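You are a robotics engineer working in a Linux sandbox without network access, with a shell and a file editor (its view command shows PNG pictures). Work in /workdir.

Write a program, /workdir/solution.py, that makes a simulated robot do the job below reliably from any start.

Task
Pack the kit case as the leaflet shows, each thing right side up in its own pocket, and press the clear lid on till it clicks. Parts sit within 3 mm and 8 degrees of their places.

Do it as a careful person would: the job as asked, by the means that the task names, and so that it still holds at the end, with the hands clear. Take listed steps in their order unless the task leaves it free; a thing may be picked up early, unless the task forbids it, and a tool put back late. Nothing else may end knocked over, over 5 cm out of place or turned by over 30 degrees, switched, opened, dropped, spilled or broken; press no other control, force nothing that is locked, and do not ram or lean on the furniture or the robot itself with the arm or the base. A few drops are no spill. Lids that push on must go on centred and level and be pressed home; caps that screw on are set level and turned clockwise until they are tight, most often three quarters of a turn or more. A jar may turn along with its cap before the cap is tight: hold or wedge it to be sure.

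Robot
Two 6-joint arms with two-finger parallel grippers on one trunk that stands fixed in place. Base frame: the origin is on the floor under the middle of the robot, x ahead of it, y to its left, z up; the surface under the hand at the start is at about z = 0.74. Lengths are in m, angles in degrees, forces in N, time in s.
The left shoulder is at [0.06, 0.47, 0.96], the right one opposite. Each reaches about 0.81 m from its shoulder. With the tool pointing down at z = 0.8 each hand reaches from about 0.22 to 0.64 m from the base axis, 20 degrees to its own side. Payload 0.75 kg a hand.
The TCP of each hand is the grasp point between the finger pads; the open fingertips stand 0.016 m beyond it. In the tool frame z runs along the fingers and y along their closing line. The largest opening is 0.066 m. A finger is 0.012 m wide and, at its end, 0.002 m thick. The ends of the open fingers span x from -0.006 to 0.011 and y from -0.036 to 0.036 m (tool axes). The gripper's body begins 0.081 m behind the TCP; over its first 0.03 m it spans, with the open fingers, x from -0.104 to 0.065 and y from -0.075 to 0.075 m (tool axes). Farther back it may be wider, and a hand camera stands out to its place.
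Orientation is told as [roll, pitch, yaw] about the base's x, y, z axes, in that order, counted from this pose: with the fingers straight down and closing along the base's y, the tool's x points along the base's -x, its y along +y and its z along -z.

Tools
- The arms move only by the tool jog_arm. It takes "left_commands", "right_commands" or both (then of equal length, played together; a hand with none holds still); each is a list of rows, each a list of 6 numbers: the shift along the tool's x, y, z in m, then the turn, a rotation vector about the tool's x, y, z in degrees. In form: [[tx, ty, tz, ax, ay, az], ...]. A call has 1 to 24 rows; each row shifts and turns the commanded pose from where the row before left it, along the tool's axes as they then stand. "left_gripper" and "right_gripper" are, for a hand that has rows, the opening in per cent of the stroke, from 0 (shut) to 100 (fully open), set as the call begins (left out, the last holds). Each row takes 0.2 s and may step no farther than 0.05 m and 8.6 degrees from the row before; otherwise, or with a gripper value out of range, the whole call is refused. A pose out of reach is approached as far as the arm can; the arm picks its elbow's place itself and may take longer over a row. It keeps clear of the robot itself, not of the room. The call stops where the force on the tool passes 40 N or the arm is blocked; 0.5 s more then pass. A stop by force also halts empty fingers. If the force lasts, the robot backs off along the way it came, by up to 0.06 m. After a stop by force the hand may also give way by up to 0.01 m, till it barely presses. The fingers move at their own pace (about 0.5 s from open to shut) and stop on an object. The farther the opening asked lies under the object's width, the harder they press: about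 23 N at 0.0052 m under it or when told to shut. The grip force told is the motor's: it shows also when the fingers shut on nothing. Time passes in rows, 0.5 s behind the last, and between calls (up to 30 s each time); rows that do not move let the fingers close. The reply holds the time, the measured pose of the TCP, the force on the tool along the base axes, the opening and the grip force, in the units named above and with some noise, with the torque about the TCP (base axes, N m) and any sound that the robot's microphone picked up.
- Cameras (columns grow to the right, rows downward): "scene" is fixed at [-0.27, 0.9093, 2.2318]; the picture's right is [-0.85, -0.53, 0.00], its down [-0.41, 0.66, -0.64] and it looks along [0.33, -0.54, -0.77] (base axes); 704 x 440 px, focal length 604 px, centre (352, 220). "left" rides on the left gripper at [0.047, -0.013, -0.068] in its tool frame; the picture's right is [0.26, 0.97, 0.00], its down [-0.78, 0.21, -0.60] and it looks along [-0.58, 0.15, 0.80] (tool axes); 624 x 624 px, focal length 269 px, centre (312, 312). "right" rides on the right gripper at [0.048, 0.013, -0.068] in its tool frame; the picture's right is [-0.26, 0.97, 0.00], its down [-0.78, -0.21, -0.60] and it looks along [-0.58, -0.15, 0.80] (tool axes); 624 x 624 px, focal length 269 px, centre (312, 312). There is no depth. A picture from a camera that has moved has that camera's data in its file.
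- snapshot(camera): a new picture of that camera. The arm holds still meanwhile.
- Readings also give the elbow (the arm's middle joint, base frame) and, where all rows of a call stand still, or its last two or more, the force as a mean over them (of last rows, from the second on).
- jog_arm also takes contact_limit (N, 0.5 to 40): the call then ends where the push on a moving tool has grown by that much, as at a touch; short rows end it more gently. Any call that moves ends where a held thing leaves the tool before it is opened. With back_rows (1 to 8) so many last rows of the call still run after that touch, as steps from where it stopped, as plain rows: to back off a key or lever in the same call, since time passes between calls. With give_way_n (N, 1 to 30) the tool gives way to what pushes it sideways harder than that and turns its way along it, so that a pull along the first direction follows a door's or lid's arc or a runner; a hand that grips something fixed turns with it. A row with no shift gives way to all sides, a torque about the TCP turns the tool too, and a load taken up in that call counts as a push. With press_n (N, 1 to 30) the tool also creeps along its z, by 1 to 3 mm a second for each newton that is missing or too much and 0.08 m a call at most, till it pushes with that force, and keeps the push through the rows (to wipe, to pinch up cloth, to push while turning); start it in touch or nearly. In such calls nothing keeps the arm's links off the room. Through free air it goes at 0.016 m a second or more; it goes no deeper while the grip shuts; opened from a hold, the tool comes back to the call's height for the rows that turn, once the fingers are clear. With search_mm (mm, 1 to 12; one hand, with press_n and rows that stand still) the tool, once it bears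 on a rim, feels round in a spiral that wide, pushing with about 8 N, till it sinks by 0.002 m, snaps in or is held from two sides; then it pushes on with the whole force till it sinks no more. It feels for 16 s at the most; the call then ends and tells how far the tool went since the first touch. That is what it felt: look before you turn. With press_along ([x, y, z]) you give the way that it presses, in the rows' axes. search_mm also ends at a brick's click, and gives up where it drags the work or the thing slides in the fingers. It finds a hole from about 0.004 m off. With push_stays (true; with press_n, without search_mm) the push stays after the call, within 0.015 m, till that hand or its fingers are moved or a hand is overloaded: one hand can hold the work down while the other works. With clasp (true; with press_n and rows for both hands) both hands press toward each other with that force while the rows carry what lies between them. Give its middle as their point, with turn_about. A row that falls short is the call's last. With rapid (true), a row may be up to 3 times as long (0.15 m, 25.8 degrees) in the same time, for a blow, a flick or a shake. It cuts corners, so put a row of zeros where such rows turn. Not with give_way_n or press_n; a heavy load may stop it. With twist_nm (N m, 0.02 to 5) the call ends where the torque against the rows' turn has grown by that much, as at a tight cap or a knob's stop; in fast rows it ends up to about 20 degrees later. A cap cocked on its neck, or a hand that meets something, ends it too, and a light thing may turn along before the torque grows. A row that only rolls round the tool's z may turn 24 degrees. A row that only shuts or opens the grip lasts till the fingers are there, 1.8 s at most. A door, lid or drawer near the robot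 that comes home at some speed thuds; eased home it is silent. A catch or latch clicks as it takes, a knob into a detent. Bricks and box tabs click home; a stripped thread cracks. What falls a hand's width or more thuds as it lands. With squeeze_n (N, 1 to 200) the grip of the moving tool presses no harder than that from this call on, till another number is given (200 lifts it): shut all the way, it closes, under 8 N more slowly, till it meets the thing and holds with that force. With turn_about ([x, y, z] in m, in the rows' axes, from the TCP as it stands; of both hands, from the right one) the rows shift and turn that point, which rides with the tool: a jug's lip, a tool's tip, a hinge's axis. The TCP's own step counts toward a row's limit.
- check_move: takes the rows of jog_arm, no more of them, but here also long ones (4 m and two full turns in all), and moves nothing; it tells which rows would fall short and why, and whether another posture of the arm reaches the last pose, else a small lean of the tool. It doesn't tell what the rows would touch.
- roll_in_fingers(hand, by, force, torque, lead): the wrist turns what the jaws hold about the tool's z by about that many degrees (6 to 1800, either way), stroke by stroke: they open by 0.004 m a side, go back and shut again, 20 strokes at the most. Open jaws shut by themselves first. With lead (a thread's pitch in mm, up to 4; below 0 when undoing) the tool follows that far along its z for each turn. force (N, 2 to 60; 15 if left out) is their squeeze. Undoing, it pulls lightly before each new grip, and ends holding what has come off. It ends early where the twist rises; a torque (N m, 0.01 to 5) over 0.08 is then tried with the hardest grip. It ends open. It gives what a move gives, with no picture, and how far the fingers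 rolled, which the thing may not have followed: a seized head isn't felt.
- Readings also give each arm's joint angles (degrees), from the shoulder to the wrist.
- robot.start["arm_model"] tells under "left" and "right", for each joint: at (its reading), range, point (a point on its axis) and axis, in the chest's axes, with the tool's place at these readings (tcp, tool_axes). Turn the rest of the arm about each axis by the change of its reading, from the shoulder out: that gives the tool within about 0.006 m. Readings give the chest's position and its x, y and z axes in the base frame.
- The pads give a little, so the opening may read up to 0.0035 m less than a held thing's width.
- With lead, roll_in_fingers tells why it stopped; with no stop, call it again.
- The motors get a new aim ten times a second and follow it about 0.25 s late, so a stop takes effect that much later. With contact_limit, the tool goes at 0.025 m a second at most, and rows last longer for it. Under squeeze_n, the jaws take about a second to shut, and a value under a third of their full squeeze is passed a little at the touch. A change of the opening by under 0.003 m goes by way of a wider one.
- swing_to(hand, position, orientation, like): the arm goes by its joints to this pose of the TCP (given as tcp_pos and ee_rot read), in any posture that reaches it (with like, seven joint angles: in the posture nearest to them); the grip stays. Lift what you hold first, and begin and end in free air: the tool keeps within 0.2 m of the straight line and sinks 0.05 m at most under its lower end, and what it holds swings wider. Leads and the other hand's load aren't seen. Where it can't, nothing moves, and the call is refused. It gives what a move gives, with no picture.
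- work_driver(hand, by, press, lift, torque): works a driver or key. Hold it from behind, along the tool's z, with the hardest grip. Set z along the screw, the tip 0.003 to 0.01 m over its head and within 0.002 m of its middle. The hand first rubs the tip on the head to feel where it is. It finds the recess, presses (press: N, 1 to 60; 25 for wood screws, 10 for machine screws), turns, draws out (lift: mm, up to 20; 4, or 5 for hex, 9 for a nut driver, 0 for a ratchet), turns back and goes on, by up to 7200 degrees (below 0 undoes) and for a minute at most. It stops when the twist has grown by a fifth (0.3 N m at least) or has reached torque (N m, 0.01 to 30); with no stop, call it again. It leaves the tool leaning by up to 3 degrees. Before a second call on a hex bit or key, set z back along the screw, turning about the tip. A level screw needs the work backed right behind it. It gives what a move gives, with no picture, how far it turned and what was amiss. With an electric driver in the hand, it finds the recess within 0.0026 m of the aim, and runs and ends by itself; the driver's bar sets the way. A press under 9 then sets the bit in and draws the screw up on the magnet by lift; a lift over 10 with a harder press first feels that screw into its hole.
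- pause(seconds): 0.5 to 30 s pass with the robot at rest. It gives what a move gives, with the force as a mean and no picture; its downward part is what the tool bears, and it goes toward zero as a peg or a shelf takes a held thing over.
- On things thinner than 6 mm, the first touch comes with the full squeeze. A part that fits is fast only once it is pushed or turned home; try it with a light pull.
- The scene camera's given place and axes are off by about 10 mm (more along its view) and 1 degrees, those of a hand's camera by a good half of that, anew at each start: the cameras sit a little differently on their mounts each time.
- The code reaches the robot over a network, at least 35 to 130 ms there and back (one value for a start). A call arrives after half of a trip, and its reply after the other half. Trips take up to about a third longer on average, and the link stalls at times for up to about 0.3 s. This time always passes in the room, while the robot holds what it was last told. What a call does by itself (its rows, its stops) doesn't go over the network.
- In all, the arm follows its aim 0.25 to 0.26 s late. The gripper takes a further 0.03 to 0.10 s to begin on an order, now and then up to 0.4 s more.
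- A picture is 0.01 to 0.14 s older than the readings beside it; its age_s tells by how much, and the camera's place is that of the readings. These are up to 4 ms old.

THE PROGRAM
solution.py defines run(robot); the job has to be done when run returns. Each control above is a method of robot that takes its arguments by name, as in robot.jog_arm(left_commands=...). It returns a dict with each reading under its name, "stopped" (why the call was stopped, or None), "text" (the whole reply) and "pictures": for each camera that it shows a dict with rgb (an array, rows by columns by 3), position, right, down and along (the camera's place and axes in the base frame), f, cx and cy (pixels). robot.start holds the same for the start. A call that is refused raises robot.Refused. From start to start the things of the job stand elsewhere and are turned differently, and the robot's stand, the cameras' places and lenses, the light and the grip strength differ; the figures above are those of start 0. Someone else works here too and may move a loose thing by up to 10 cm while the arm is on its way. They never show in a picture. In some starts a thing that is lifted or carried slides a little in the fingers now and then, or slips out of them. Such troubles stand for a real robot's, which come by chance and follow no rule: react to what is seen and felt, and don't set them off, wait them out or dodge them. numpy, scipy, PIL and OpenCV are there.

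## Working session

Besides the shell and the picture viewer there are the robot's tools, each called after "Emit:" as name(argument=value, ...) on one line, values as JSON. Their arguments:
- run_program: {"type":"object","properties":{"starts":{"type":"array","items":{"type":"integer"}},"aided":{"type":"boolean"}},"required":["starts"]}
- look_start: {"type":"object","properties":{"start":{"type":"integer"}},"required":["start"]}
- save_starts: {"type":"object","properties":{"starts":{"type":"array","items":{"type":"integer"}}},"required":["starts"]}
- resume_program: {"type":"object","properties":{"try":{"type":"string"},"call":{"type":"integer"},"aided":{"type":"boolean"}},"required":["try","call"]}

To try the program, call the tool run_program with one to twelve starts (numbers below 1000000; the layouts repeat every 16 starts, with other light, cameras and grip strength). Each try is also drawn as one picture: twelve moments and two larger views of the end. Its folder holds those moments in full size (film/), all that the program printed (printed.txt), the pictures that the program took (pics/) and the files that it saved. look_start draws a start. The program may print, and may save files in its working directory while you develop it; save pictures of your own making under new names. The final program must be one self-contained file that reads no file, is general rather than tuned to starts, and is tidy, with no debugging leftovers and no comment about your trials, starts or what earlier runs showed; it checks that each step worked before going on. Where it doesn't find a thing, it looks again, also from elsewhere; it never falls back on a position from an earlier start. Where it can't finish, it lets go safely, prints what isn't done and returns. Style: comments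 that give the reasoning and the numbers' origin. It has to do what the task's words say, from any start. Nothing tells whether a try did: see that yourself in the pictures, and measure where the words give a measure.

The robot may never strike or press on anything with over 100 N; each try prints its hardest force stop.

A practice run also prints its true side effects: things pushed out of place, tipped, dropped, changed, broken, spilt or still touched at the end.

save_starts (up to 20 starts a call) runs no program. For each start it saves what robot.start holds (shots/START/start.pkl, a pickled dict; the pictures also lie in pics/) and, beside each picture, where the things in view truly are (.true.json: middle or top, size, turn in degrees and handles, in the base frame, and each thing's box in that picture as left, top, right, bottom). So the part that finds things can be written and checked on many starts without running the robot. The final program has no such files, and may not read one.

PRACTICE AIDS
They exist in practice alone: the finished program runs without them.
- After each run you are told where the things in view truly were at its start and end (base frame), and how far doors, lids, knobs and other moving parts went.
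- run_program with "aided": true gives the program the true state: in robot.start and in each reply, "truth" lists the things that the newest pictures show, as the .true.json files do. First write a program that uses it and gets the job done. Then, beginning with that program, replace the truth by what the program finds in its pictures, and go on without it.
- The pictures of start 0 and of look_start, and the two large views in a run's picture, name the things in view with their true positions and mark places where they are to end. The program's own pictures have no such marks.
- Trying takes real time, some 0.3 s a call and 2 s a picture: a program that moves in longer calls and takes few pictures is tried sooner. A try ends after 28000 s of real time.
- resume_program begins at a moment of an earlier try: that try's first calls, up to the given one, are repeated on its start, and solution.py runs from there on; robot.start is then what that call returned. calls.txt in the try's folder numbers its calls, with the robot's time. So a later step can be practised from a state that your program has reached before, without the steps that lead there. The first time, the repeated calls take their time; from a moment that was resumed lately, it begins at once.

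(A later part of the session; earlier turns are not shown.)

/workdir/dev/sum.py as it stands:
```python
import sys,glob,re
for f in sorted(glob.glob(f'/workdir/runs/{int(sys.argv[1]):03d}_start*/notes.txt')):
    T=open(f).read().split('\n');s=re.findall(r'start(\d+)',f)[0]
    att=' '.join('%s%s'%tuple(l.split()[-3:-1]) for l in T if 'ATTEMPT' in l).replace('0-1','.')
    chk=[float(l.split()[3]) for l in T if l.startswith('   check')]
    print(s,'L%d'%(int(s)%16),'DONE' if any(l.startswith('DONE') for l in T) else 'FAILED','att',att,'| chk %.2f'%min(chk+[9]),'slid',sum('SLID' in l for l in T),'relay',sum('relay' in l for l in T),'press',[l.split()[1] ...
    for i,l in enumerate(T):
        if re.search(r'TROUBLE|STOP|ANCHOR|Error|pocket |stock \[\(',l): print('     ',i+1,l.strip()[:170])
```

Emit:
run_program(starts=[49,50,51,52,54,55,56,57,58,60,61,63], aided=true)

```text
start 49: the program ran to its end; ended at 625 s after 441 calls; force stops 0; side effects: none; picture: runs/022_start49/film.png
truly, at the start (base frame, m): kit case middle [0.418, 0.03, 0.751], turned -90.0 degrees; red switch box middle [0.336, -0.303, 0.751], turned -178.0 degrees; brown switch box middle [0.368, -0.163, 0.751], turned -28.0 degrees; blue switch box middle [0.273, -0.003, 0.751], turned 125.0 degrees; white controller pack middle [0.318, -0.236, 0.751], turned -102.0 degrees; white controller pack middle [0.311, -0.399, 0.751], turned -1.0 degrees; purple ball middle [0.57, 0.363, 0.757], turned 133.0 degrees; black ball seat middle [0.354, 0.264, 0.751], turned 111.0 degrees; cable tin middle [0.565, -0.076, 0.752], turned -94.0 degrees; tenting leg middle [0.475, 0.362, 0.757], turned 48.0 degrees; tenting leg middle [0.456, 0.276, 0.757], turned 128.0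 degrees; tenting leg middle [0.43, 0.209, 0.757], turned -146.0 degrees; tenting leg middle [0.324, 0.193, 0.757], turned -164.0 degrees; brass knob middle [0.256, 0.125, 0.751], turned 36.0 degrees; brass knob middle [0.241, 0.255, 0.751], turned 124.0 degrees; screw vial middle [0.536, 0.199, 0.76], turned 50.0 degrees
truly, at the end (base frame, m): kit case middle [0.418, 0.03, 0.751], turned -90.0 degrees; red switch box middle [0.477, 0.115, 0.761], turned 90.0 degrees; brown switch box middle [0.477, 0.029, 0.761], turned -90.0 degrees; blue switch box middle [0.477, -0.056, 0.761], turned 90.0 degrees; white controller pack middle [0.417, -0.032, 0.761], turned -90.0 degrees; white controller pack middle [0.418, -0.074, 0.761], turned -90.0 degrees; purple ball middle [0.418, 0.13, 0.767], turned 82.0 degrees; black ball seat middle [0.418, 0.082, 0.761], turned 92.0 degrees; cable tin middle [0.418, 0.024, 0.762], turned -85.0 degrees; tenting leg middle [0.475, 0.362, 0.757], turned 48.0 degrees; tenting leg middle [0.456, 0.276, 0.757], turned 128.0 degrees; tenting leg middle [0.43, 0.209, 0.757], turned -146.0 degrees; tenting leg middle [0.324, 0.193, 0.757], turned -164.0 degrees; brass knob middle [0.256, 0.125, 0.751], turned 36.0 degrees; brass knob middle [0.241, 0.255, 0.751], turned 124.0 degrees; screw vial middle [0.358, -0.042, 0.77], turned -11.0 degrees
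exception no knob is in sight

start 50: the program ran to its end; ended at 827 s after 572 calls; force stops 0; side effects: none; picture: runs/022_start50/film.png
truly, at the start (base frame, m): kit case middle [0.488, -0.063, 0.751], turned -173.0 degrees; red switch box middle [0.445, -0.419, 0.751], turned -95.0 degrees; brown switch box middle [0.387, -0.508, 0.751], turned 109.0 degrees; blue switch box middle [0.456, -0.225, 0.751], turned -84.0 degrees; white controller pack middle [0.436, -0.341, 0.751], turned 59.0 degrees; white controller pack middle [0.359, -0.283, 0.751], turned -32.0 degrees; purple ball middle [0.617, 0.292, 0.757], turned -141.0 degrees; black ball seat middle [0.687, 0.348, 0.751], turned 38.0 degrees; cable tin middle [0.473, 0.373, 0.752], turned 159.0 degrees; tenting leg middle [0.422, 0.086, 0.757], turned 9.0 degrees; tenting leg middle [0.398, 0.172, 0.757], turned 144.0 degrees; tenting leg middle [0.573, 0.115, 0.757], turned -107.0 degrees; tenting leg middle [0.324, 0.346, 0.757], turned 23.0 degrees; brass knob middle [0.473, 0.26, 0.751], turned -163.0 degrees; brass knob middle [0.544, 0.285, 0.751], turned 27.0 degrees; screw vial middle [0.555, 0.22, 0.76], turned -91.0 degrees
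truly, at the end (base frame, m): kit case middle [0.49, -0.06, 0.751], turned -173.0 degrees; red switch box middle [0.581, -0.109, 0.761], turned 6.0 degrees; brown switch box middle [0.497, -0.119, 0.761], turned -173.0 degrees; blue switch box middle [0.413, -0.129, 0.761], turned -173.0 degrees; white controller pack middle [0.387, -0.072, 0.761], turned -173.0 degrees; white controller pack middle [0.428, -0.068, 0.761], turned 8.0 degrees; purple ball middle [0.59, -0.049, 0.767], turned 145.0 degrees; black ball seat middle [0.541, -0.054, 0.761], turned -43.0 degrees; cable tin middle [0.485, -0.06, 0.762], turned 46.0 degrees; tenting leg middle [0.561, 0.009, 0.767], turned -15.0 degrees; tenting leg middle [0.534, 0.006, 0.767], turned -159.0 degrees; tenting leg middle [0.589, 0.012, 0.767], turned -100.0 degrees; tenting leg middle [0.506, 0.002, 0.767], turned -152.0 degrees; brass knob middle [0.444, -0.005, 0.761], turned -136.0 degrees; brass knob middle [0.476, -0.002, 0.761], turned -7.0 degrees; screw vial middle [0.412, -0.009, 0.77], turned -84.0 degrees

start 51: the program ran to its end; ended at 893 s after 615 calls; force stops 0; side effects: none; picture: runs/022_start51/film.png
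truly, at the start (base frame, m): kit case middle [0.487, -0.122, 0.751], turned 1.0 degrees; red switch box middle [0.454, -0.398, 0.751], turned -10.0 degrees; brown switch box middle [0.432, -0.509, 0.751], turned -14.0 degrees; blue switch box middle [0.445, -0.455, 0.751], turned 11.0 degrees; white controller pack middle [0.41, -0.309, 0.751], turned -45.0 degrees; white controller pack middle [0.353, -0.272, 0.751], turned 0.0 degrees; purple ball middle [0.676, 0.296, 0.757], turned -69.0 degrees; black ball seat middle [0.422, 0.216, 0.751], turned -112.0 degrees; cable tin middle [0.388, 0.328, 0.752], turned -99.0 degrees; tenting leg middle [0.492, 0.265, 0.757], turned 68.0 degrees; tenting leg middle [0.572, 0.143, 0.757], turned 151.0 degrees; tenting leg middle [0.651, 0.101, 0.757], turned -158.0 degrees; tenting leg middle [0.366, 0.136, 0.757], turned -156.0 degrees; brass knob middle [0.485, 0.196, 0.751], turned -115.0 degrees; brass knob middle [0.747, 0.228, 0.751], turned 42.0 degrees; screw vial middle [0.651, 0.16, 0.76], turned 62.0 degrees
truly, at the end (base frame, m): kit case middle [0.488, -0.126, 0.751], turned 1.0 degrees; red switch box middle [0.401, -0.068, 0.761], turned 1.0 degrees; brown switch box middle [0.486, -0.066, 0.761], turned 1.0 degrees; blue switch box middle [0.572, -0.064, 0.761], turned -179.0 degrees; white controller pack middle [0.592, -0.124, 0.761], turned -179.0 degrees; white controller pack middle [0.551, -0.125, 0.761], turned 3.0 degrees; purple ball middle [0.385, -0.128, 0.767], turned 180.0 degrees; black ball seat middle [0.436, -0.127, 0.761], turned -127.0 degrees; cable tin middle [0.493, -0.127, 0.762], turned -102.0 degrees; tenting leg middle [0.437, -0.187, 0.767], turned 110.0 degrees; tenting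 leg middle [0.41, -0.188, 0.767], turned 132.0 degrees; tenting leg middle [0.382, -0.19, 0.767], turned 119.0 degrees; tenting leg middle [0.465, -0.187, 0.767], turned -113.0 degrees; brass knob middle [0.529, -0.186, 0.761], turned -143.0 degrees; brass knob middle [0.496, -0.187, 0.761], turned -126.0 degrees; screw vial middle [0.561, -0.185, 0.77], turned 24.0 degrees

start 52: the program ran to its end; ended at 797 s after 532 calls; force stops 0; side effects: none; picture: runs/022_start52/film.png
truly, at the start (base frame, m): kit case middle [0.454, -0.071, 0.751], turned -8.0 degrees; red switch box middle [0.319, -0.236, 0.751], turned 177.0 degrees; brown switch box middle [0.384, -0.501, 0.751], turned 113.0 degrees; blue switch box middle [0.514, -0.257, 0.751], turned 24.0 degrees; white controller pack middle [0.293, -0.31, 0.751], turned 6.0 degrees; white controller pack middle [0.372, -0.364, 0.751], turned 70.0 degrees; purple ball middle [0.379, 0.235, 0.757], turned -154.0 degrees; black ball seat middle [0.644, 0.241, 0.751], turned 76.0 degrees; cable tin middle [0.424, 0.335, 0.752], turned 119.0 degrees; tenting leg middle [0.484, 0.079, 0.757], turned 50.0 degrees; tenting leg middle [0.371, 0.109, 0.757], turned 160.0 degrees; tenting leg middle [0.561, 0.399, 0.757], turned 100.0 degrees; tenting leg middle [0.575, 0.218, 0.757], turned 127.0 degrees; brass knob middle [0.256, 0.025, 0.751], turned -97.0 degrees; brass knob middle [0.345, 0.181, 0.751], turned 95.0 degrees; screw vial middle [0.327, 0.271, 0.76], turned -83.0 degrees
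truly, at the end (base frame, m): kit case middle [0.455, -0.071, 0.751], turned -8.0 degrees; red switch box middle [0.38, 0.0, 0.761], turned 172.0 degrees; brown switch box middle [0.463, -0.012, 0.761], turned -8.0 degrees; blue switch box middle [0.547, -0.024, 0.761], turned -9.0 degrees; white controller pack middle [0.516, -0.08, 0.761], turned -9.0 degrees; white controller pack middle [0.557, -0.087, 0.761], turned -8.0 degrees; purple ball middle [0.353, -0.055, 0.767], turned -143.0 degrees; black ball seat middle [0.403, -0.063, 0.761], turned 58.0 degrees; cable tin middle [0.461, -0.072, 0.762], turned 9.0 degrees; tenting leg middle [0.394, -0.122, 0.767], turned 31.0 degrees; tenting leg middle [0.423, -0.127, 0.767], turned 92.0 degrees; tenting leg middle [0.339, -0.115, 0.767], turned 62.0 degrees; tenting leg middle [0.367, -0.119, 0.767], turned 109.0 degrees; brass knob middle [0.484, -0.137, 0.761], turned -126.0 degrees; brass knob middle [0.453, -0.131, 0.761], turned 85.0 degrees; screw vial middle [0.516, -0.141, 0.77], turned -91.0 degrees

start 54: the program ran to its end; ended at 673 s after 472 calls; force stops 0; side effects: none; picture: runs/022_start54/film.png
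truly, at the start (base frame, m): kit case middle [0.463, -0.073, 0.751], turned -83.0 degrees; red switch box middle [0.351, -0.406, 0.751], turned 130.0 degrees; brown switch box middle [0.395, -0.564, 0.751], turned -109.0 degrees; blue switch box middle [0.292, -0.201, 0.751], turned 114.0 degrees; white controller pack middle [0.461, -0.347, 0.751], turned -173.0 degrees; white controller pack middle [0.425, -0.277, 0.751], turned 171.0 degrees; purple ball middle [0.388, 0.242, 0.757], turned 152.0 degrees; black ball seat middle [0.474, 0.134, 0.751], turned 68.0 degrees; cable tin middle [0.376, 0.171, 0.752], turned 97.0 degrees; tenting leg middle [0.601, 0.078, 0.757], turned -103.0 degrees; tenting leg middle [0.301, 0.04, 0.757], turned 34.0 degrees; tenting leg middle [0.334, -0.091, 0.757], turned 173.0 degrees; tenting leg middle [0.321, 0.266, 0.757], turned -124.0 degrees; brass knob middle [0.404, 0.109, 0.751], turned -94.0 degrees; brass knob middle [0.608, 0.028, 0.751], turned 42.0 degrees; screw vial middle [0.588, 0.269, 0.76], turned 54.0 degrees
truly, at the end (base frame, m): kit case middle [0.462, -0.07, 0.751], turned -82.0 degrees; red switch box middle [0.509, 0.022, 0.761], turned 98.0 degrees; brown switch box middle [0.521, -0.062, 0.761], turned -82.0 degrees; blue switch box middle [0.534, -0.146, 0.761], turned 98.0 degrees; white controller pack middle [0.477, -0.173, 0.761], turned 98.0 degrees; white controller pack middle [0.47, -0.132, 0.761], turned 98.0 degrees; purple ball middle [0.447, 0.032, 0.767], turned 110.0 degrees; black ball seat middle [0.454, -0.019, 0.761], turned 62.0 degrees; cable tin middle [0.462, -0.076, 0.762], turned 163.0 degrees; tenting leg middle [0.601, 0.078, 0.757], turned -103.0 degrees; tenting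 leg middle [0.301, 0.04, 0.757], turned 34.0 degrees; tenting leg middle [0.334, -0.091, 0.757], turned 173.0 degrees; tenting leg middle [0.321, 0.266, 0.757], turned -124.0 degrees; brass knob middle [0.404, -0.086, 0.761], turned -95.0 degrees; brass knob middle [0.496, -0.06, 0.773], turned -79.0 degrees; screw vial middle [0.412, -0.149, 0.77], turned 1.0 degrees
exception no knob is in sight

start 55: the program ran to its end; ended at 736 s after 530 calls; force stops 0; side effects: none; picture: runs/022_start55/film.png
truly, at the start (base frame, m): kit case middle [0.403, -0.07, 0.751], turned 4.0 degrees; red switch box middle [0.423, -0.275, 0.751], turned 108.0 degrees; brown switch box middle [0.563, -0.229, 0.751], turned -165.0 degrees; blue switch box middle [0.305, -0.213, 0.751], turned 177.0 degrees; white controller pack middle [0.304, -0.28, 0.751], turned -126.0 degrees; white controller pack middle [0.273, -0.507, 0.751], turned -162.0 degrees; purple ball middle [0.595, 0.192, 0.757], turned 48.0 degrees; black ball seat middle [0.547, 0.307, 0.751], turned -49.0 degrees; cable tin middle [0.522, 0.086, 0.752], turned -80.0 degrees; tenting leg middle [0.231, -0.094, 0.757], turned -71.0 degrees; tenting leg middle [0.319, 0.251, 0.757], turned 53.0 degrees; tenting leg middle [0.296, 0.164, 0.757], turned 70.0 degrees; tenting leg middle [0.249, 0.062, 0.757], turned 135.0 degrees; brass knob middle [0.372, 0.319, 0.751], turned 27.0 degrees; brass knob middle [0.478, 0.286, 0.751], turned 169.0 degrees; screw vial middle [0.422, 0.196, 0.76], turned -41.0 degrees
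truly, at the end (base frame, m): kit case middle [0.403, -0.071, 0.751], turned 4.0 degrees; red switch box middle [0.314, -0.017, 0.761], turned 4.0 degrees; brown switch box middle [0.399, -0.011, 0.761], turned -176.0 degrees; blue switch box middle [0.483, -0.006, 0.761], turned 4.0 degrees; white controller pack middle [0.508, -0.064, 0.761], turned -176.0 degrees; white controller pack middle [0.465, -0.067, 0.761], turned 4.0 degrees; purple ball middle [0.3, -0.078, 0.767], turned 61.0 degrees; black ball seat middle [0.351, -0.073, 0.761], turned -75.0 degrees; cable tin middle [0.409, -0.071, 0.762], turned -97.0 degrees; tenting leg middle [0.355, -0.134, 0.767], turned -87.0 degrees; tenting leg middle [0.299, -0.138, 0.767], turned 126.0 degrees; tenting leg middle [0.328, -0.136, 0.767], turned -36.0 degrees; tenting leg middle [0.383, -0.132, 0.767], turned 139.0 degrees; brass knob middle [0.445, -0.129, 0.761], turned 21.0 degrees; brass knob middle [0.413, -0.131, 0.761], turned 172.0 degrees; screw vial middle [0.478, -0.126, 0.77], turned -48.0 degrees

start 56: the program ran to its end; ended at 920 s after 653 calls; force stops 0; side effects: none; picture: runs/022_start56/film.png
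truly, at the start (base frame, m): kit case middle [0.475, -0.044, 0.751], turned -88.0 degrees; red switch box middle [0.311, -0.128, 0.751], turned -72.0 degrees; brown switch box middle [0.354, -0.477, 0.751], turned 12.0 degrees; blue switch box middle [0.606, -0.178, 0.751], turned 99.0 degrees; white controller pack middle [0.42, -0.223, 0.751], turned 18.0 degrees; white controller pack middle [0.34, -0.333, 0.751], turned 56.0 degrees; purple ball middle [0.565, 0.162, 0.757], turned 53.0 degrees; black ball seat middle [0.451, 0.383, 0.751], turned -177.0 degrees; cable tin middle [0.723, 0.245, 0.752], turned 124.0 degrees; tenting leg middle [0.616, 0.211, 0.757], turned 130.0 degrees; tenting leg middle [0.5, 0.325, 0.757], turned 110.0 degrees; tenting leg middle [0.604, 0.031, 0.757], turned 34.0 degrees; tenting leg middle [0.288, 0.305, 0.757], turned -160.0 degrees; brass knob middle [0.388, 0.296, 0.751], turned 109.0 degrees; brass knob middle [0.492, 0.274, 0.751], turned -162.0 degrees; screw vial middle [0.442, 0.265, 0.76], turned -132.0 degrees
truly, at the end (base frame, m): kit case middle [0.476, -0.043, 0.751], turned -88.0 degrees; red switch box middle [0.534, 0.045, 0.761], turned -88.0 degrees; brown switch box middle [0.535, -0.041, 0.761], turned -88.0 degrees; blue switch box middle [0.538, -0.126, 0.761], turned 92.0 degrees; white controller pack middle [0.479, -0.146, 0.761], turned -88.0 degrees; white controller pack middle [0.477, -0.105, 0.761], turned 92.0 degrees; purple ball middle [0.471, 0.06, 0.767], turned 5.0 degrees; black ball seat middle [0.473, 0.009, 0.761], turned 115.0 degrees; cable tin middle [0.476, -0.049, 0.762], turned 106.0 degrees; tenting leg middle [0.415, -0.021, 0.767], turned 73.0 degrees; tenting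 leg middle [0.415, 0.007, 0.767], turned 82.0 degrees; tenting leg middle [0.412, 0.063, 0.767], turned -23.0 degrees; tenting leg middle [0.412, 0.036, 0.767], turned 153.0 degrees; brass knob middle [0.417, -0.084, 0.761], turned 161.0 degrees; brass knob middle [0.417, -0.052, 0.761], turned 130.0 degrees; screw vial middle [0.418, -0.116, 0.77], turned -89.0 degrees

start 57: the program ran to its end; ended at 734 s after 499 calls; force stops 0; side effects: none; picture: runs/022_start57/film.png
truly, at the start (base frame, m): kit case middle [0.408, 0.038, 0.751], turned -97.0 degrees; red switch box middle [0.343, -0.279, 0.751], turned -85.0 degrees; brown switch box middle [0.428, -0.395, 0.751], turned -55.0 degrees; blue switch box middle [0.252, -0.314, 0.751], turned -86.0 degrees; white controller pack middle [0.273, -0.191, 0.751], turned -122.0 degrees; white controller pack middle [0.506, -0.161, 0.751], turned 87.0 degrees; purple ball middle [0.675, 0.387, 0.757], turned 128.0 degrees; black ball seat middle [0.494, 0.464, 0.751], turned -152.0 degrees; cable tin middle [0.561, -0.067, 0.752], turned -79.0 degrees; tenting leg middle [0.314, 0.271, 0.757], turned 163.0 degrees; tenting leg middle [0.23, 0.124, 0.757], turned -154.0 degrees; tenting leg middle [0.256, 0.423, 0.757], turned 40.0 degrees; tenting leg middle [0.453, 0.228, 0.757], turned 94.0 degrees; brass knob middle [0.349, 0.339, 0.751], turned 76.0 degrees; brass knob middle [0.251, 0.165, 0.751], turned -89.0 degrees; screw vial middle [0.398, 0.241, 0.76], turned -29.0 degrees
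truly, at the end (base frame, m): kit case middle [0.408, 0.038, 0.751], turned -98.0 degrees; red switch box middle [0.48, 0.114, 0.761], turned -97.0 degrees; brown switch box middle [0.468, 0.031, 0.761], turned -97.0 degrees; blue switch box middle [0.457, -0.054, 0.761], turned 82.0 degrees; white controller pack middle [0.395, -0.065, 0.761], turned -98.0 degrees; white controller pack middle [0.4, -0.024, 0.761], turned 82.0 degrees; purple ball middle [0.421, 0.14, 0.767], turned 63.0 degrees; black ball seat middle [0.414, 0.09, 0.761], turned 141.0 degrees; cable tin middle [0.408, 0.033, 0.762], turned -57.0 degrees; tenting leg middle [0.356, 0.099, 0.767], turned 136.0 degrees; tenting leg middle [0.363, 0.154, 0.767], turned 109.0 degrees; tenting leg middle [0.359, 0.126, 0.767], turned -59.0 degrees; tenting leg middle [0.352, 0.07, 0.767], turned 57.0 degrees; brass knob middle [0.343, 0.008, 0.761], turned 19.0 degrees; brass knob middle [0.347, 0.039, 0.761], turned -177.0 degrees; screw vial middle [0.339, -0.024, 0.77], turned -95.0 degrees

start 58: the program ran to its end; ended at 707 s after 523 calls; force stops 0; side effects: none; picture: runs/022_start58/film.png
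truly, at the start (base frame, m): kit case middle [0.406, -0.127, 0.751], turned -92.0 degrees; red switch box middle [0.262, -0.181, 0.751], turned -97.0 degrees; brown switch box middle [0.348, -0.564, 0.751], turned -83.0 degrees; blue switch box middle [0.378, -0.383, 0.751], turned 145.0 degrees; white controller pack middle [0.263, -0.348, 0.751], turned -109.0 degrees; white controller pack middle [0.31, -0.452, 0.751], turned -115.0 degrees; purple ball middle [0.37, 0.202, 0.757], turned 137.0 degrees; black ball seat middle [0.479, 0.086, 0.751], turned 26.0 degrees; cable tin middle [0.583, -0.107, 0.752], turned 170.0 degrees; tenting leg middle [0.413, 0.301, 0.757], turned -110.0 degrees; tenting leg middle [0.365, 0.294, 0.757], turned 101.0 degrees; tenting leg middle [0.551, 0.225, 0.757], turned -82.0 degrees; tenting leg middle [0.313, 0.323, 0.757], turned -5.0 degrees; brass knob middle [0.559, 0.183, 0.751], turned 57.0 degrees; brass knob middle [0.316, 0.112, 0.751], turned 160.0 degrees; screw vial middle [0.274, 0.072, 0.76], turned 96.0 degrees
truly, at the end (base frame, m): kit case middle [0.406, -0.126, 0.751], turned -92.0 degrees; red switch box middle [0.468, -0.043, 0.761], turned 88.0 degrees; brown switch box middle [0.465, -0.128, 0.761], turned 89.0 degrees; blue switch box middle [0.463, -0.213, 0.761], turned -92.0 degrees; white controller pack middle [0.402, -0.23, 0.761], turned -91.0 degrees; white controller pack middle [0.403, -0.188, 0.761], turned -92.0 degrees; purple ball middle [0.409, -0.024, 0.767], turned 107.0 degrees; black ball seat middle [0.406, -0.074, 0.761], turned 6.0 degrees; cable tin middle [0.406, -0.131, 0.762], turned -180.0 degrees; tenting leg middle [0.348, -0.016, 0.767], turned -140.0 degrees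; tenting leg middle [0.346, -0.071, 0.767], turned 71.0 degrees; tenting leg middle [0.347, -0.044, 0.767], turned -132.0 degrees; tenting leg middle [0.346, -0.1, 0.767], turned 1.0 degrees; brass knob middle [0.344, -0.163, 0.761], turned -133.0 degrees; brass knob middle [0.345, -0.132, 0.761], turned 140.0 degrees; screw vial middle [0.343, -0.195, 0.77], turned 136.0 degrees

start 60: the program ran to its end; ended at 704 s after 475 calls; force stops 0; side effects: none; picture: runs/022_start60/film.png
truly, at the start (base frame, m): kit case middle [0.41, -0.114, 0.751], turned -90.0 degrees; red switch box middle [0.339, -0.306, 0.751], turned -87.0 degrees; brown switch box middle [0.566, -0.195, 0.751], turned -165.0 degrees; blue switch box middle [0.334, -0.426, 0.751], turned 87.0 degrees; white controller pack middle [0.28, -0.249, 0.751], turned -71.0 degrees; white controller pack middle [0.27, -0.409, 0.751], turned -179.0 degrees; purple ball middle [0.33, 0.24, 0.757], turned 88.0 degrees; black ball seat middle [0.334, 0.324, 0.751], turned 37.0 degrees; cable tin middle [0.643, 0.226, 0.752], turned 24.0 degrees; tenting leg middle [0.338, 0.054, 0.757], turned 34.0 degrees; tenting leg middle [0.226, 0.25, 0.757], turned -22.0 degrees; tenting leg middle [0.449, 0.137, 0.757], turned 169.0 degrees; tenting leg middle [0.259, 0.068, 0.757], turned -176.0 degrees; brass knob middle [0.46, 0.379, 0.751], turned -134.0 degrees; brass knob middle [0.603, -0.037, 0.751], turned 178.0 degrees; screw vial middle [0.4, 0.221, 0.76], turned -156.0 degrees
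truly, at the end (base frame, m): kit case middle [0.409, -0.115, 0.751], turned -90.0 degrees; red switch box middle [0.468, -0.031, 0.761], turned -90.0 degrees; brown switch box middle [0.468, -0.116, 0.761], turned -90.0 degrees; blue switch box middle [0.468, -0.201, 0.761], turned 90.0 degrees; white controller pack middle [0.408, -0.178, 0.761], turned -90.0 degrees; white controller pack middle [0.408, -0.22, 0.761], turned -90.0 degrees; purple ball middle [0.408, -0.013, 0.767], turned 58.0 degrees; black ball seat middle [0.409, -0.062, 0.761], turned -52.0 degrees; cable tin middle [0.409, -0.12, 0.762], turned -15.0 degrees; tenting leg middle [0.338, 0.054, 0.757], turned 34.0 degrees; tenting leg middle [0.226, 0.25, 0.757], turned -22.0 degrees; tenting leg middle [0.449, 0.137, 0.757], turned 169.0 degrees; tenting leg middle [0.259, 0.068, 0.757], turned -176.0 degrees; brass knob middle [0.348, -0.122, 0.761], turned 126.0 degrees; brass knob middle [0.57, -0.188, 0.751], turned -84.0 degrees; screw vial middle [0.349, -0.187, 0.77], turned -96.0 degrees
exception no knob is in sight

start 61: the program ran to its end; ended at 444 s after 266 calls; force stops 0; side effects: none; picture: runs/022_start61/film.png
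truly, at the start (base frame, m): kit case middle [0.468, -0.12, 0.751], turned -90.0 degrees; red switch box middle [0.388, -0.305, 0.751], turned 88.0 degrees; brown switch box middle [0.309, -0.56, 0.751], turned -112.0 degrees; blue switch box middle [0.618, -0.189, 0.751], turned -65.0 degrees; white controller pack middle [0.367, -0.457, 0.751], turned 96.0 degrees; white controller pack middle [0.384, -0.525, 0.751], turned 110.0 degrees; purple ball middle [0.71, 0.279, 0.757], turned 137.0 degrees; black ball seat middle [0.454, 0.239, 0.751], turned -178.0 degrees; cable tin middle [0.332, 0.13, 0.752], turned 67.0 degrees; tenting leg middle [0.383, 0.046, 0.757], turned 49.0 degrees; tenting leg middle [0.624, 0.113, 0.757], turned 148.0 degrees; tenting leg middle [0.32, 0.247, 0.757], turned -128.0 degrees; tenting leg middle [0.602, 0.056, 0.757], turned 162.0 degrees; brass knob middle [0.522, 0.077, 0.751], turned -15.0 degrees; brass knob middle [0.627, -0.021, 0.751], turned 114.0 degrees; screw vial middle [0.292, 0.033, 0.76], turned 67.0 degrees
truly, at the end (base frame, m): kit case middle [0.468, -0.12, 0.751], turned -90.0 degrees; red switch box middle [0.528, -0.035, 0.761], turned -90.0 degrees; brown switch box middle [0.294, -0.627, 0.751], turned -113.0 degrees; blue switch box middle [0.618, -0.189, 0.751], turned -65.0 degrees; white controller pack middle [0.367, -0.457, 0.751], turned 96.0 degrees; white controller pack middle [0.384, -0.525, 0.751], turned 110.0 degrees; purple ball middle [0.71, 0.279, 0.757], turned 137.0 degrees; black ball seat middle [0.454, 0.239, 0.751], turned -178.0 degrees; cable tin middle [0.332, 0.13, 0.752], turned 67.0 degrees; tenting leg middle [0.383, 0.046, 0.757], turned 49.0 degrees; tenting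 leg middle [0.624, 0.113, 0.757], turned 148.0 degrees; tenting leg middle [0.32, 0.247, 0.757], turned -128.0 degrees; tenting leg middle [0.602, 0.056, 0.757], turned 162.0 degrees; brass knob middle [0.522, 0.077, 0.751], turned -15.0 degrees; brass knob middle [0.303, -0.032, 0.751], turned -136.0 degrees; screw vial middle [0.292, 0.033, 0.76], turned 67.0 degrees
exception the brown switch box is not where it was

start 63: the program ran to its end; ended at 745 s after 502 calls; force stops 0; side effects: none; picture: runs/022_start63/film.png
truly, at the start (base frame, m): kit case middle [0.41, -0.099, 0.751], turned -93.0 degrees; red switch box middle [0.333, -0.408, 0.751], turned -96.0 degrees; brown switch box middle [0.323, -0.555, 0.751], turned 49.0 degrees; blue switch box middle [0.369, -0.306, 0.751], turned 137.0 degrees; white controller pack middle [0.27, -0.371, 0.751], turned -62.0 degrees; white controller pack middle [0.25, -0.469, 0.751], turned 25.0 degrees; purple ball middle [0.276, 0.01, 0.757], turned -79.0 degrees; black ball seat middle [0.502, 0.236, 0.751], turned -159.0 degrees; cable tin middle [0.559, -0.131, 0.752], turned -150.0 degrees; tenting leg middle [0.263, -0.104, 0.757], turned -20.0 degrees; tenting leg middle [0.44, 0.33, 0.757], turned 74.0 degrees; tenting leg middle [0.535, 0.04, 0.757], turned 46.0 degrees; tenting leg middle [0.292, 0.079, 0.757], turned -75.0 degrees; brass knob middle [0.274, 0.181, 0.751], turned 161.0 degrees; brass knob middle [0.388, 0.141, 0.751], turned -164.0 degrees; screw vial middle [0.339, 0.277, 0.76], turned 0.0 degrees
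truly, at the end (base frame, m): kit case middle [0.41, -0.098, 0.751], turned -93.0 degrees; red switch box middle [0.473, -0.017, 0.761], turned -92.0 degrees; brown switch box middle [0.469, -0.102, 0.761], turned 87.0 degrees; blue switch box middle [0.467, -0.186, 0.761], turned -92.0 degrees; white controller pack middle [0.407, -0.161, 0.761], turned -93.0 degrees; white controller pack middle [0.405, -0.203, 0.761], turned 87.0 degrees; purple ball middle [0.415, 0.003, 0.767], turned -52.0 degrees; black ball seat middle [0.413, -0.047, 0.761], turned 168.0 degrees; cable tin middle [0.409, -0.104, 0.762], turned -132.0 degrees; tenting leg middle [0.353, -0.043, 0.767], turned 23.0 degrees; tenting leg middle [0.355, 0.013, 0.767], turned 22.0 degrees; tenting leg middle [0.351, -0.072, 0.767], turned -16.0 degrees; tenting leg middle [0.354, -0.015, 0.767], turned -66.0 degrees; brass knob middle [0.348, -0.135, 0.761], turned -102.0 degrees; brass knob middle [0.349, -0.103, 0.761], turned -167.0 degrees; screw vial middle [0.346, -0.167, 0.77], turned 39.0 degrees
```

```bash
cd /workdir; python dev/sum.py 22; ls dev dev/src; wc -l dev/src/*
```

```text
49 L1 FAILED att 01 00 02 00 00 . 00 00 01 01 | chk 0.79 slid 1 relay 1 press []
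      4 stock [('knob', 2)]
      207 TROUBLE no knob is in sight
      209 stock [('knob', 2)]
      210 TROUBLE no knob is in sight
      212 stock [('knob', 2)]
      213 TROUBLE no knob is in sight
      215 stock [('knob', 2)]
      216 TROUBLE no knob is in sight
      218 stock [('knob', 2)]
      219 TROUBLE no knob is in sight
50 L2 DONE att 00 00 00 00 00 12 00 10 01 00 00 00 01 00 01 03 00 22 00 | chk 0.74 slid 1 relay 2 press ['8', '13']
      8 TROUBLE the red switch box is not where it was
      373 pocket ball seat True 0.54 0.55 0.80 0.80 [-0.6 0.5 0.0]
51 L3 DONE att 00 01 02 00 00 00 00 00 01 00 01 00 01 00 00 00 00 | chk 0.79 slid 3 relay 10 press ['8', '13']
      395 pocket ball seat True 0.48 0.48 0.76 0.76 [0.2 0.5 -0.2]
      396 pocket tenting leg True 0.50 0.54 0.77 0.85 [-1.4 2.2 1.1]
      397 pocket tenting leg True 0.54 0.56 0.84 0.87 [-1.0 2.3 0.8]
      398 pocket tenting leg True 0.55 0.53 0.79 0.83 [-0.9 1.9 0.5]
52 L4 DONE att 01 00 00 02 00 00 00 00 00 02 01 00 00 00 00 01 00 | chk 0.18 slid 1 relay 4 press ['8', '13']
      344 TROUBLE the tenting leg does not seem to sit in its pocket
54 L6 FAILED att 02 01 00 00 13 00 . 00 00 00 00 00 | chk 0.85 slid 1 relay 1 press []
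      240 STOP stopped in row 14 (left hand): the held thing left the tool; the commanded pose is now the measured one d in row 14 (left hand): the held thing left the tool; the co
      241 STOP stopped in row 14 (left hand): the held thing left the tool; the commanded pose is now the measured one time: 487.4
      251 TROUBLE the left arm stopped in row 14 (left hand): the held thing left the tool; the commanded pose is now the measured one
      253 pocket knob False 0.00 0.00 0.25 0.24 [-3.0 0.5 8.7]
      254 stock [('knob', 1)]
      255 TROUBLE no knob is in sight
      257 pocket knob False 0.00 0.00 0.25 0.27 [-3.2 -0.2 6.5]
      258 stock [('knob', 1)]
      259 TROUBLE no knob is in sight
      261 pocket knob False 0.00 0.00 0.24 0.23 [-3.5 -0.2 7.3]
      262 stock [('knob', 1)]
      263 TROUBLE no knob is in sight
      265 pocket knob False 0.00 0.00 0.25 0.21 [-3.4 -0.6 7.9]
      266 stock [('knob', 1)]
      267 TROUBLE no knob is in sight
55 L7 DONE att 01 01 00 00 00 00 10 00 00 00 00 00 00 00 00 01 01 00 | chk 0.86 slid 2 relay 3 press ['8', '13']
56 L8 DONE att 01 00 11 11 00 00 00 02 00 00 00 00 00 00 01 00 00 12 00 . 10 | chk 0.74 slid 5 relay 2 press ['8', '13']
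      347 pocket blue switch box False 0.45 0.89 0.50 0.79 [-4.6 -1.5 6.8]
      384 pocket blue switch box False 0.33 0.85 0.37 0.71 [-5.7 -0.8 5.9]
57 L9 DONE att 00 00 02 01 00 00 00 00 00 01 01 00 00 00 01 01 03 | chk 0.62 slid 1 relay 1 press ['8', '13']
      327 pocket tenting leg True 0.51 0.52 0.74 0.75 [0.3 -0.1 1.0]
      328 pocket tenting leg True 0.48 0.48 0.77 0.78 [-1.7 -0.7 0.8]
      329 pocket tenting leg True 0.46 0.45 0.84 0.83 [-0.7 -0.4 0.9]
58 L10 DONE att 03 00 00 00 01 . 00 00 00 00 01 01 01 01 00 12 01 | chk 0.73 slid 2 relay 2 press ['8', '13']
      344 pocket tenting leg True 0.52 0.54 0.73 0.76 [-1.9 -0.1 0.5]
60 L12 FAILED att 00 01 01 01 01 10 00 00 00 00 00 00 | chk 0.72 slid 1 relay 2 press []
      237 STOP stopped in row 15 (right hand): the held thing left the tool; the commanded pose is now the measured one d in row 15 (right hand): the held thing left the tool; the 
      238 STOP stopped in row 15 (right hand): the held thing left the tool; the commanded pose is now the measured one time: 510.0
      248 TROUBLE the right arm stopped in row 15 (right hand): the held thing left the tool; the commanded pose is now the measured one
      250 stock [('knob', 1)]
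      251 TROUBLE no knob is in sight
      253 stock [('knob', 1)]
      254 TROUBLE no knob is in sight
      256 stock [('knob', 1)]
      257 TROUBLE no knob is in sight
      259 stock [('knob', 1)]
      260 TROUBLE no knob is in sight
61 L13 FAILED att . | chk 0.93 slid 0 relay 1 press []
      35 TROUBLE the brown switch box is not where it was
      40 TROUBLE the brown switch box is not where it was
      45 TROUBLE the brown switch box is not where it was
      50 TROUBLE the brown switch box is not where it was
      55 TROUBLE the brown switch box is not where it was
63 L15 DONE att 00 00 00 00 . 00 00 00 01 01 02 02 00 00 10 00 00 | chk 0.82 slid 3 relay 2 press ['8', '13']
dev:
all18.sh
arm.py
cal0.py
data
e10.py
e11.py
e2.py
e3.py
e4.py
e5.py
e6.py
e7.py
e8.py
e9.py
kin.py
lay.py
ld.py
lib.py
mk.sh
plot.py
rec.py
sheet.py
src
src_v1
src_v2
sum.py
t1.py
t10.py
t11.py
t12.py
t13.py
t14.py
t15.py
t16.py
t17.py
t18.py
t19.py
t2.py
t20.py
t21.py
t22.py
t23.py
t24.py
t25.py
t26.py
t27.py
t28.py
t29.py
t3.py
t30.py
t31.py
t32.py
t33.py
t34.py
t35.py
t4.py
t5.py
t6.py
t7.py
t8.py
t9.py

dev/src:
10_base.py
20_arm.py
30_view.py
40_case.py
50_parts.py
60_scene.py
70_plan.py
80_robot.py
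90_job.py
  198 dev/src/10_base.py
  173 dev/src/20_arm.py
  172 dev/src/30_view.py
  149 dev/src/40_case.py
  255 dev/src/50_parts.py
  178 dev/src/60_scene.py
  187 dev/src/70_plan.py
  161 dev/src/80_robot.py
  369 dev/src/90_job.py
 1842 total
```

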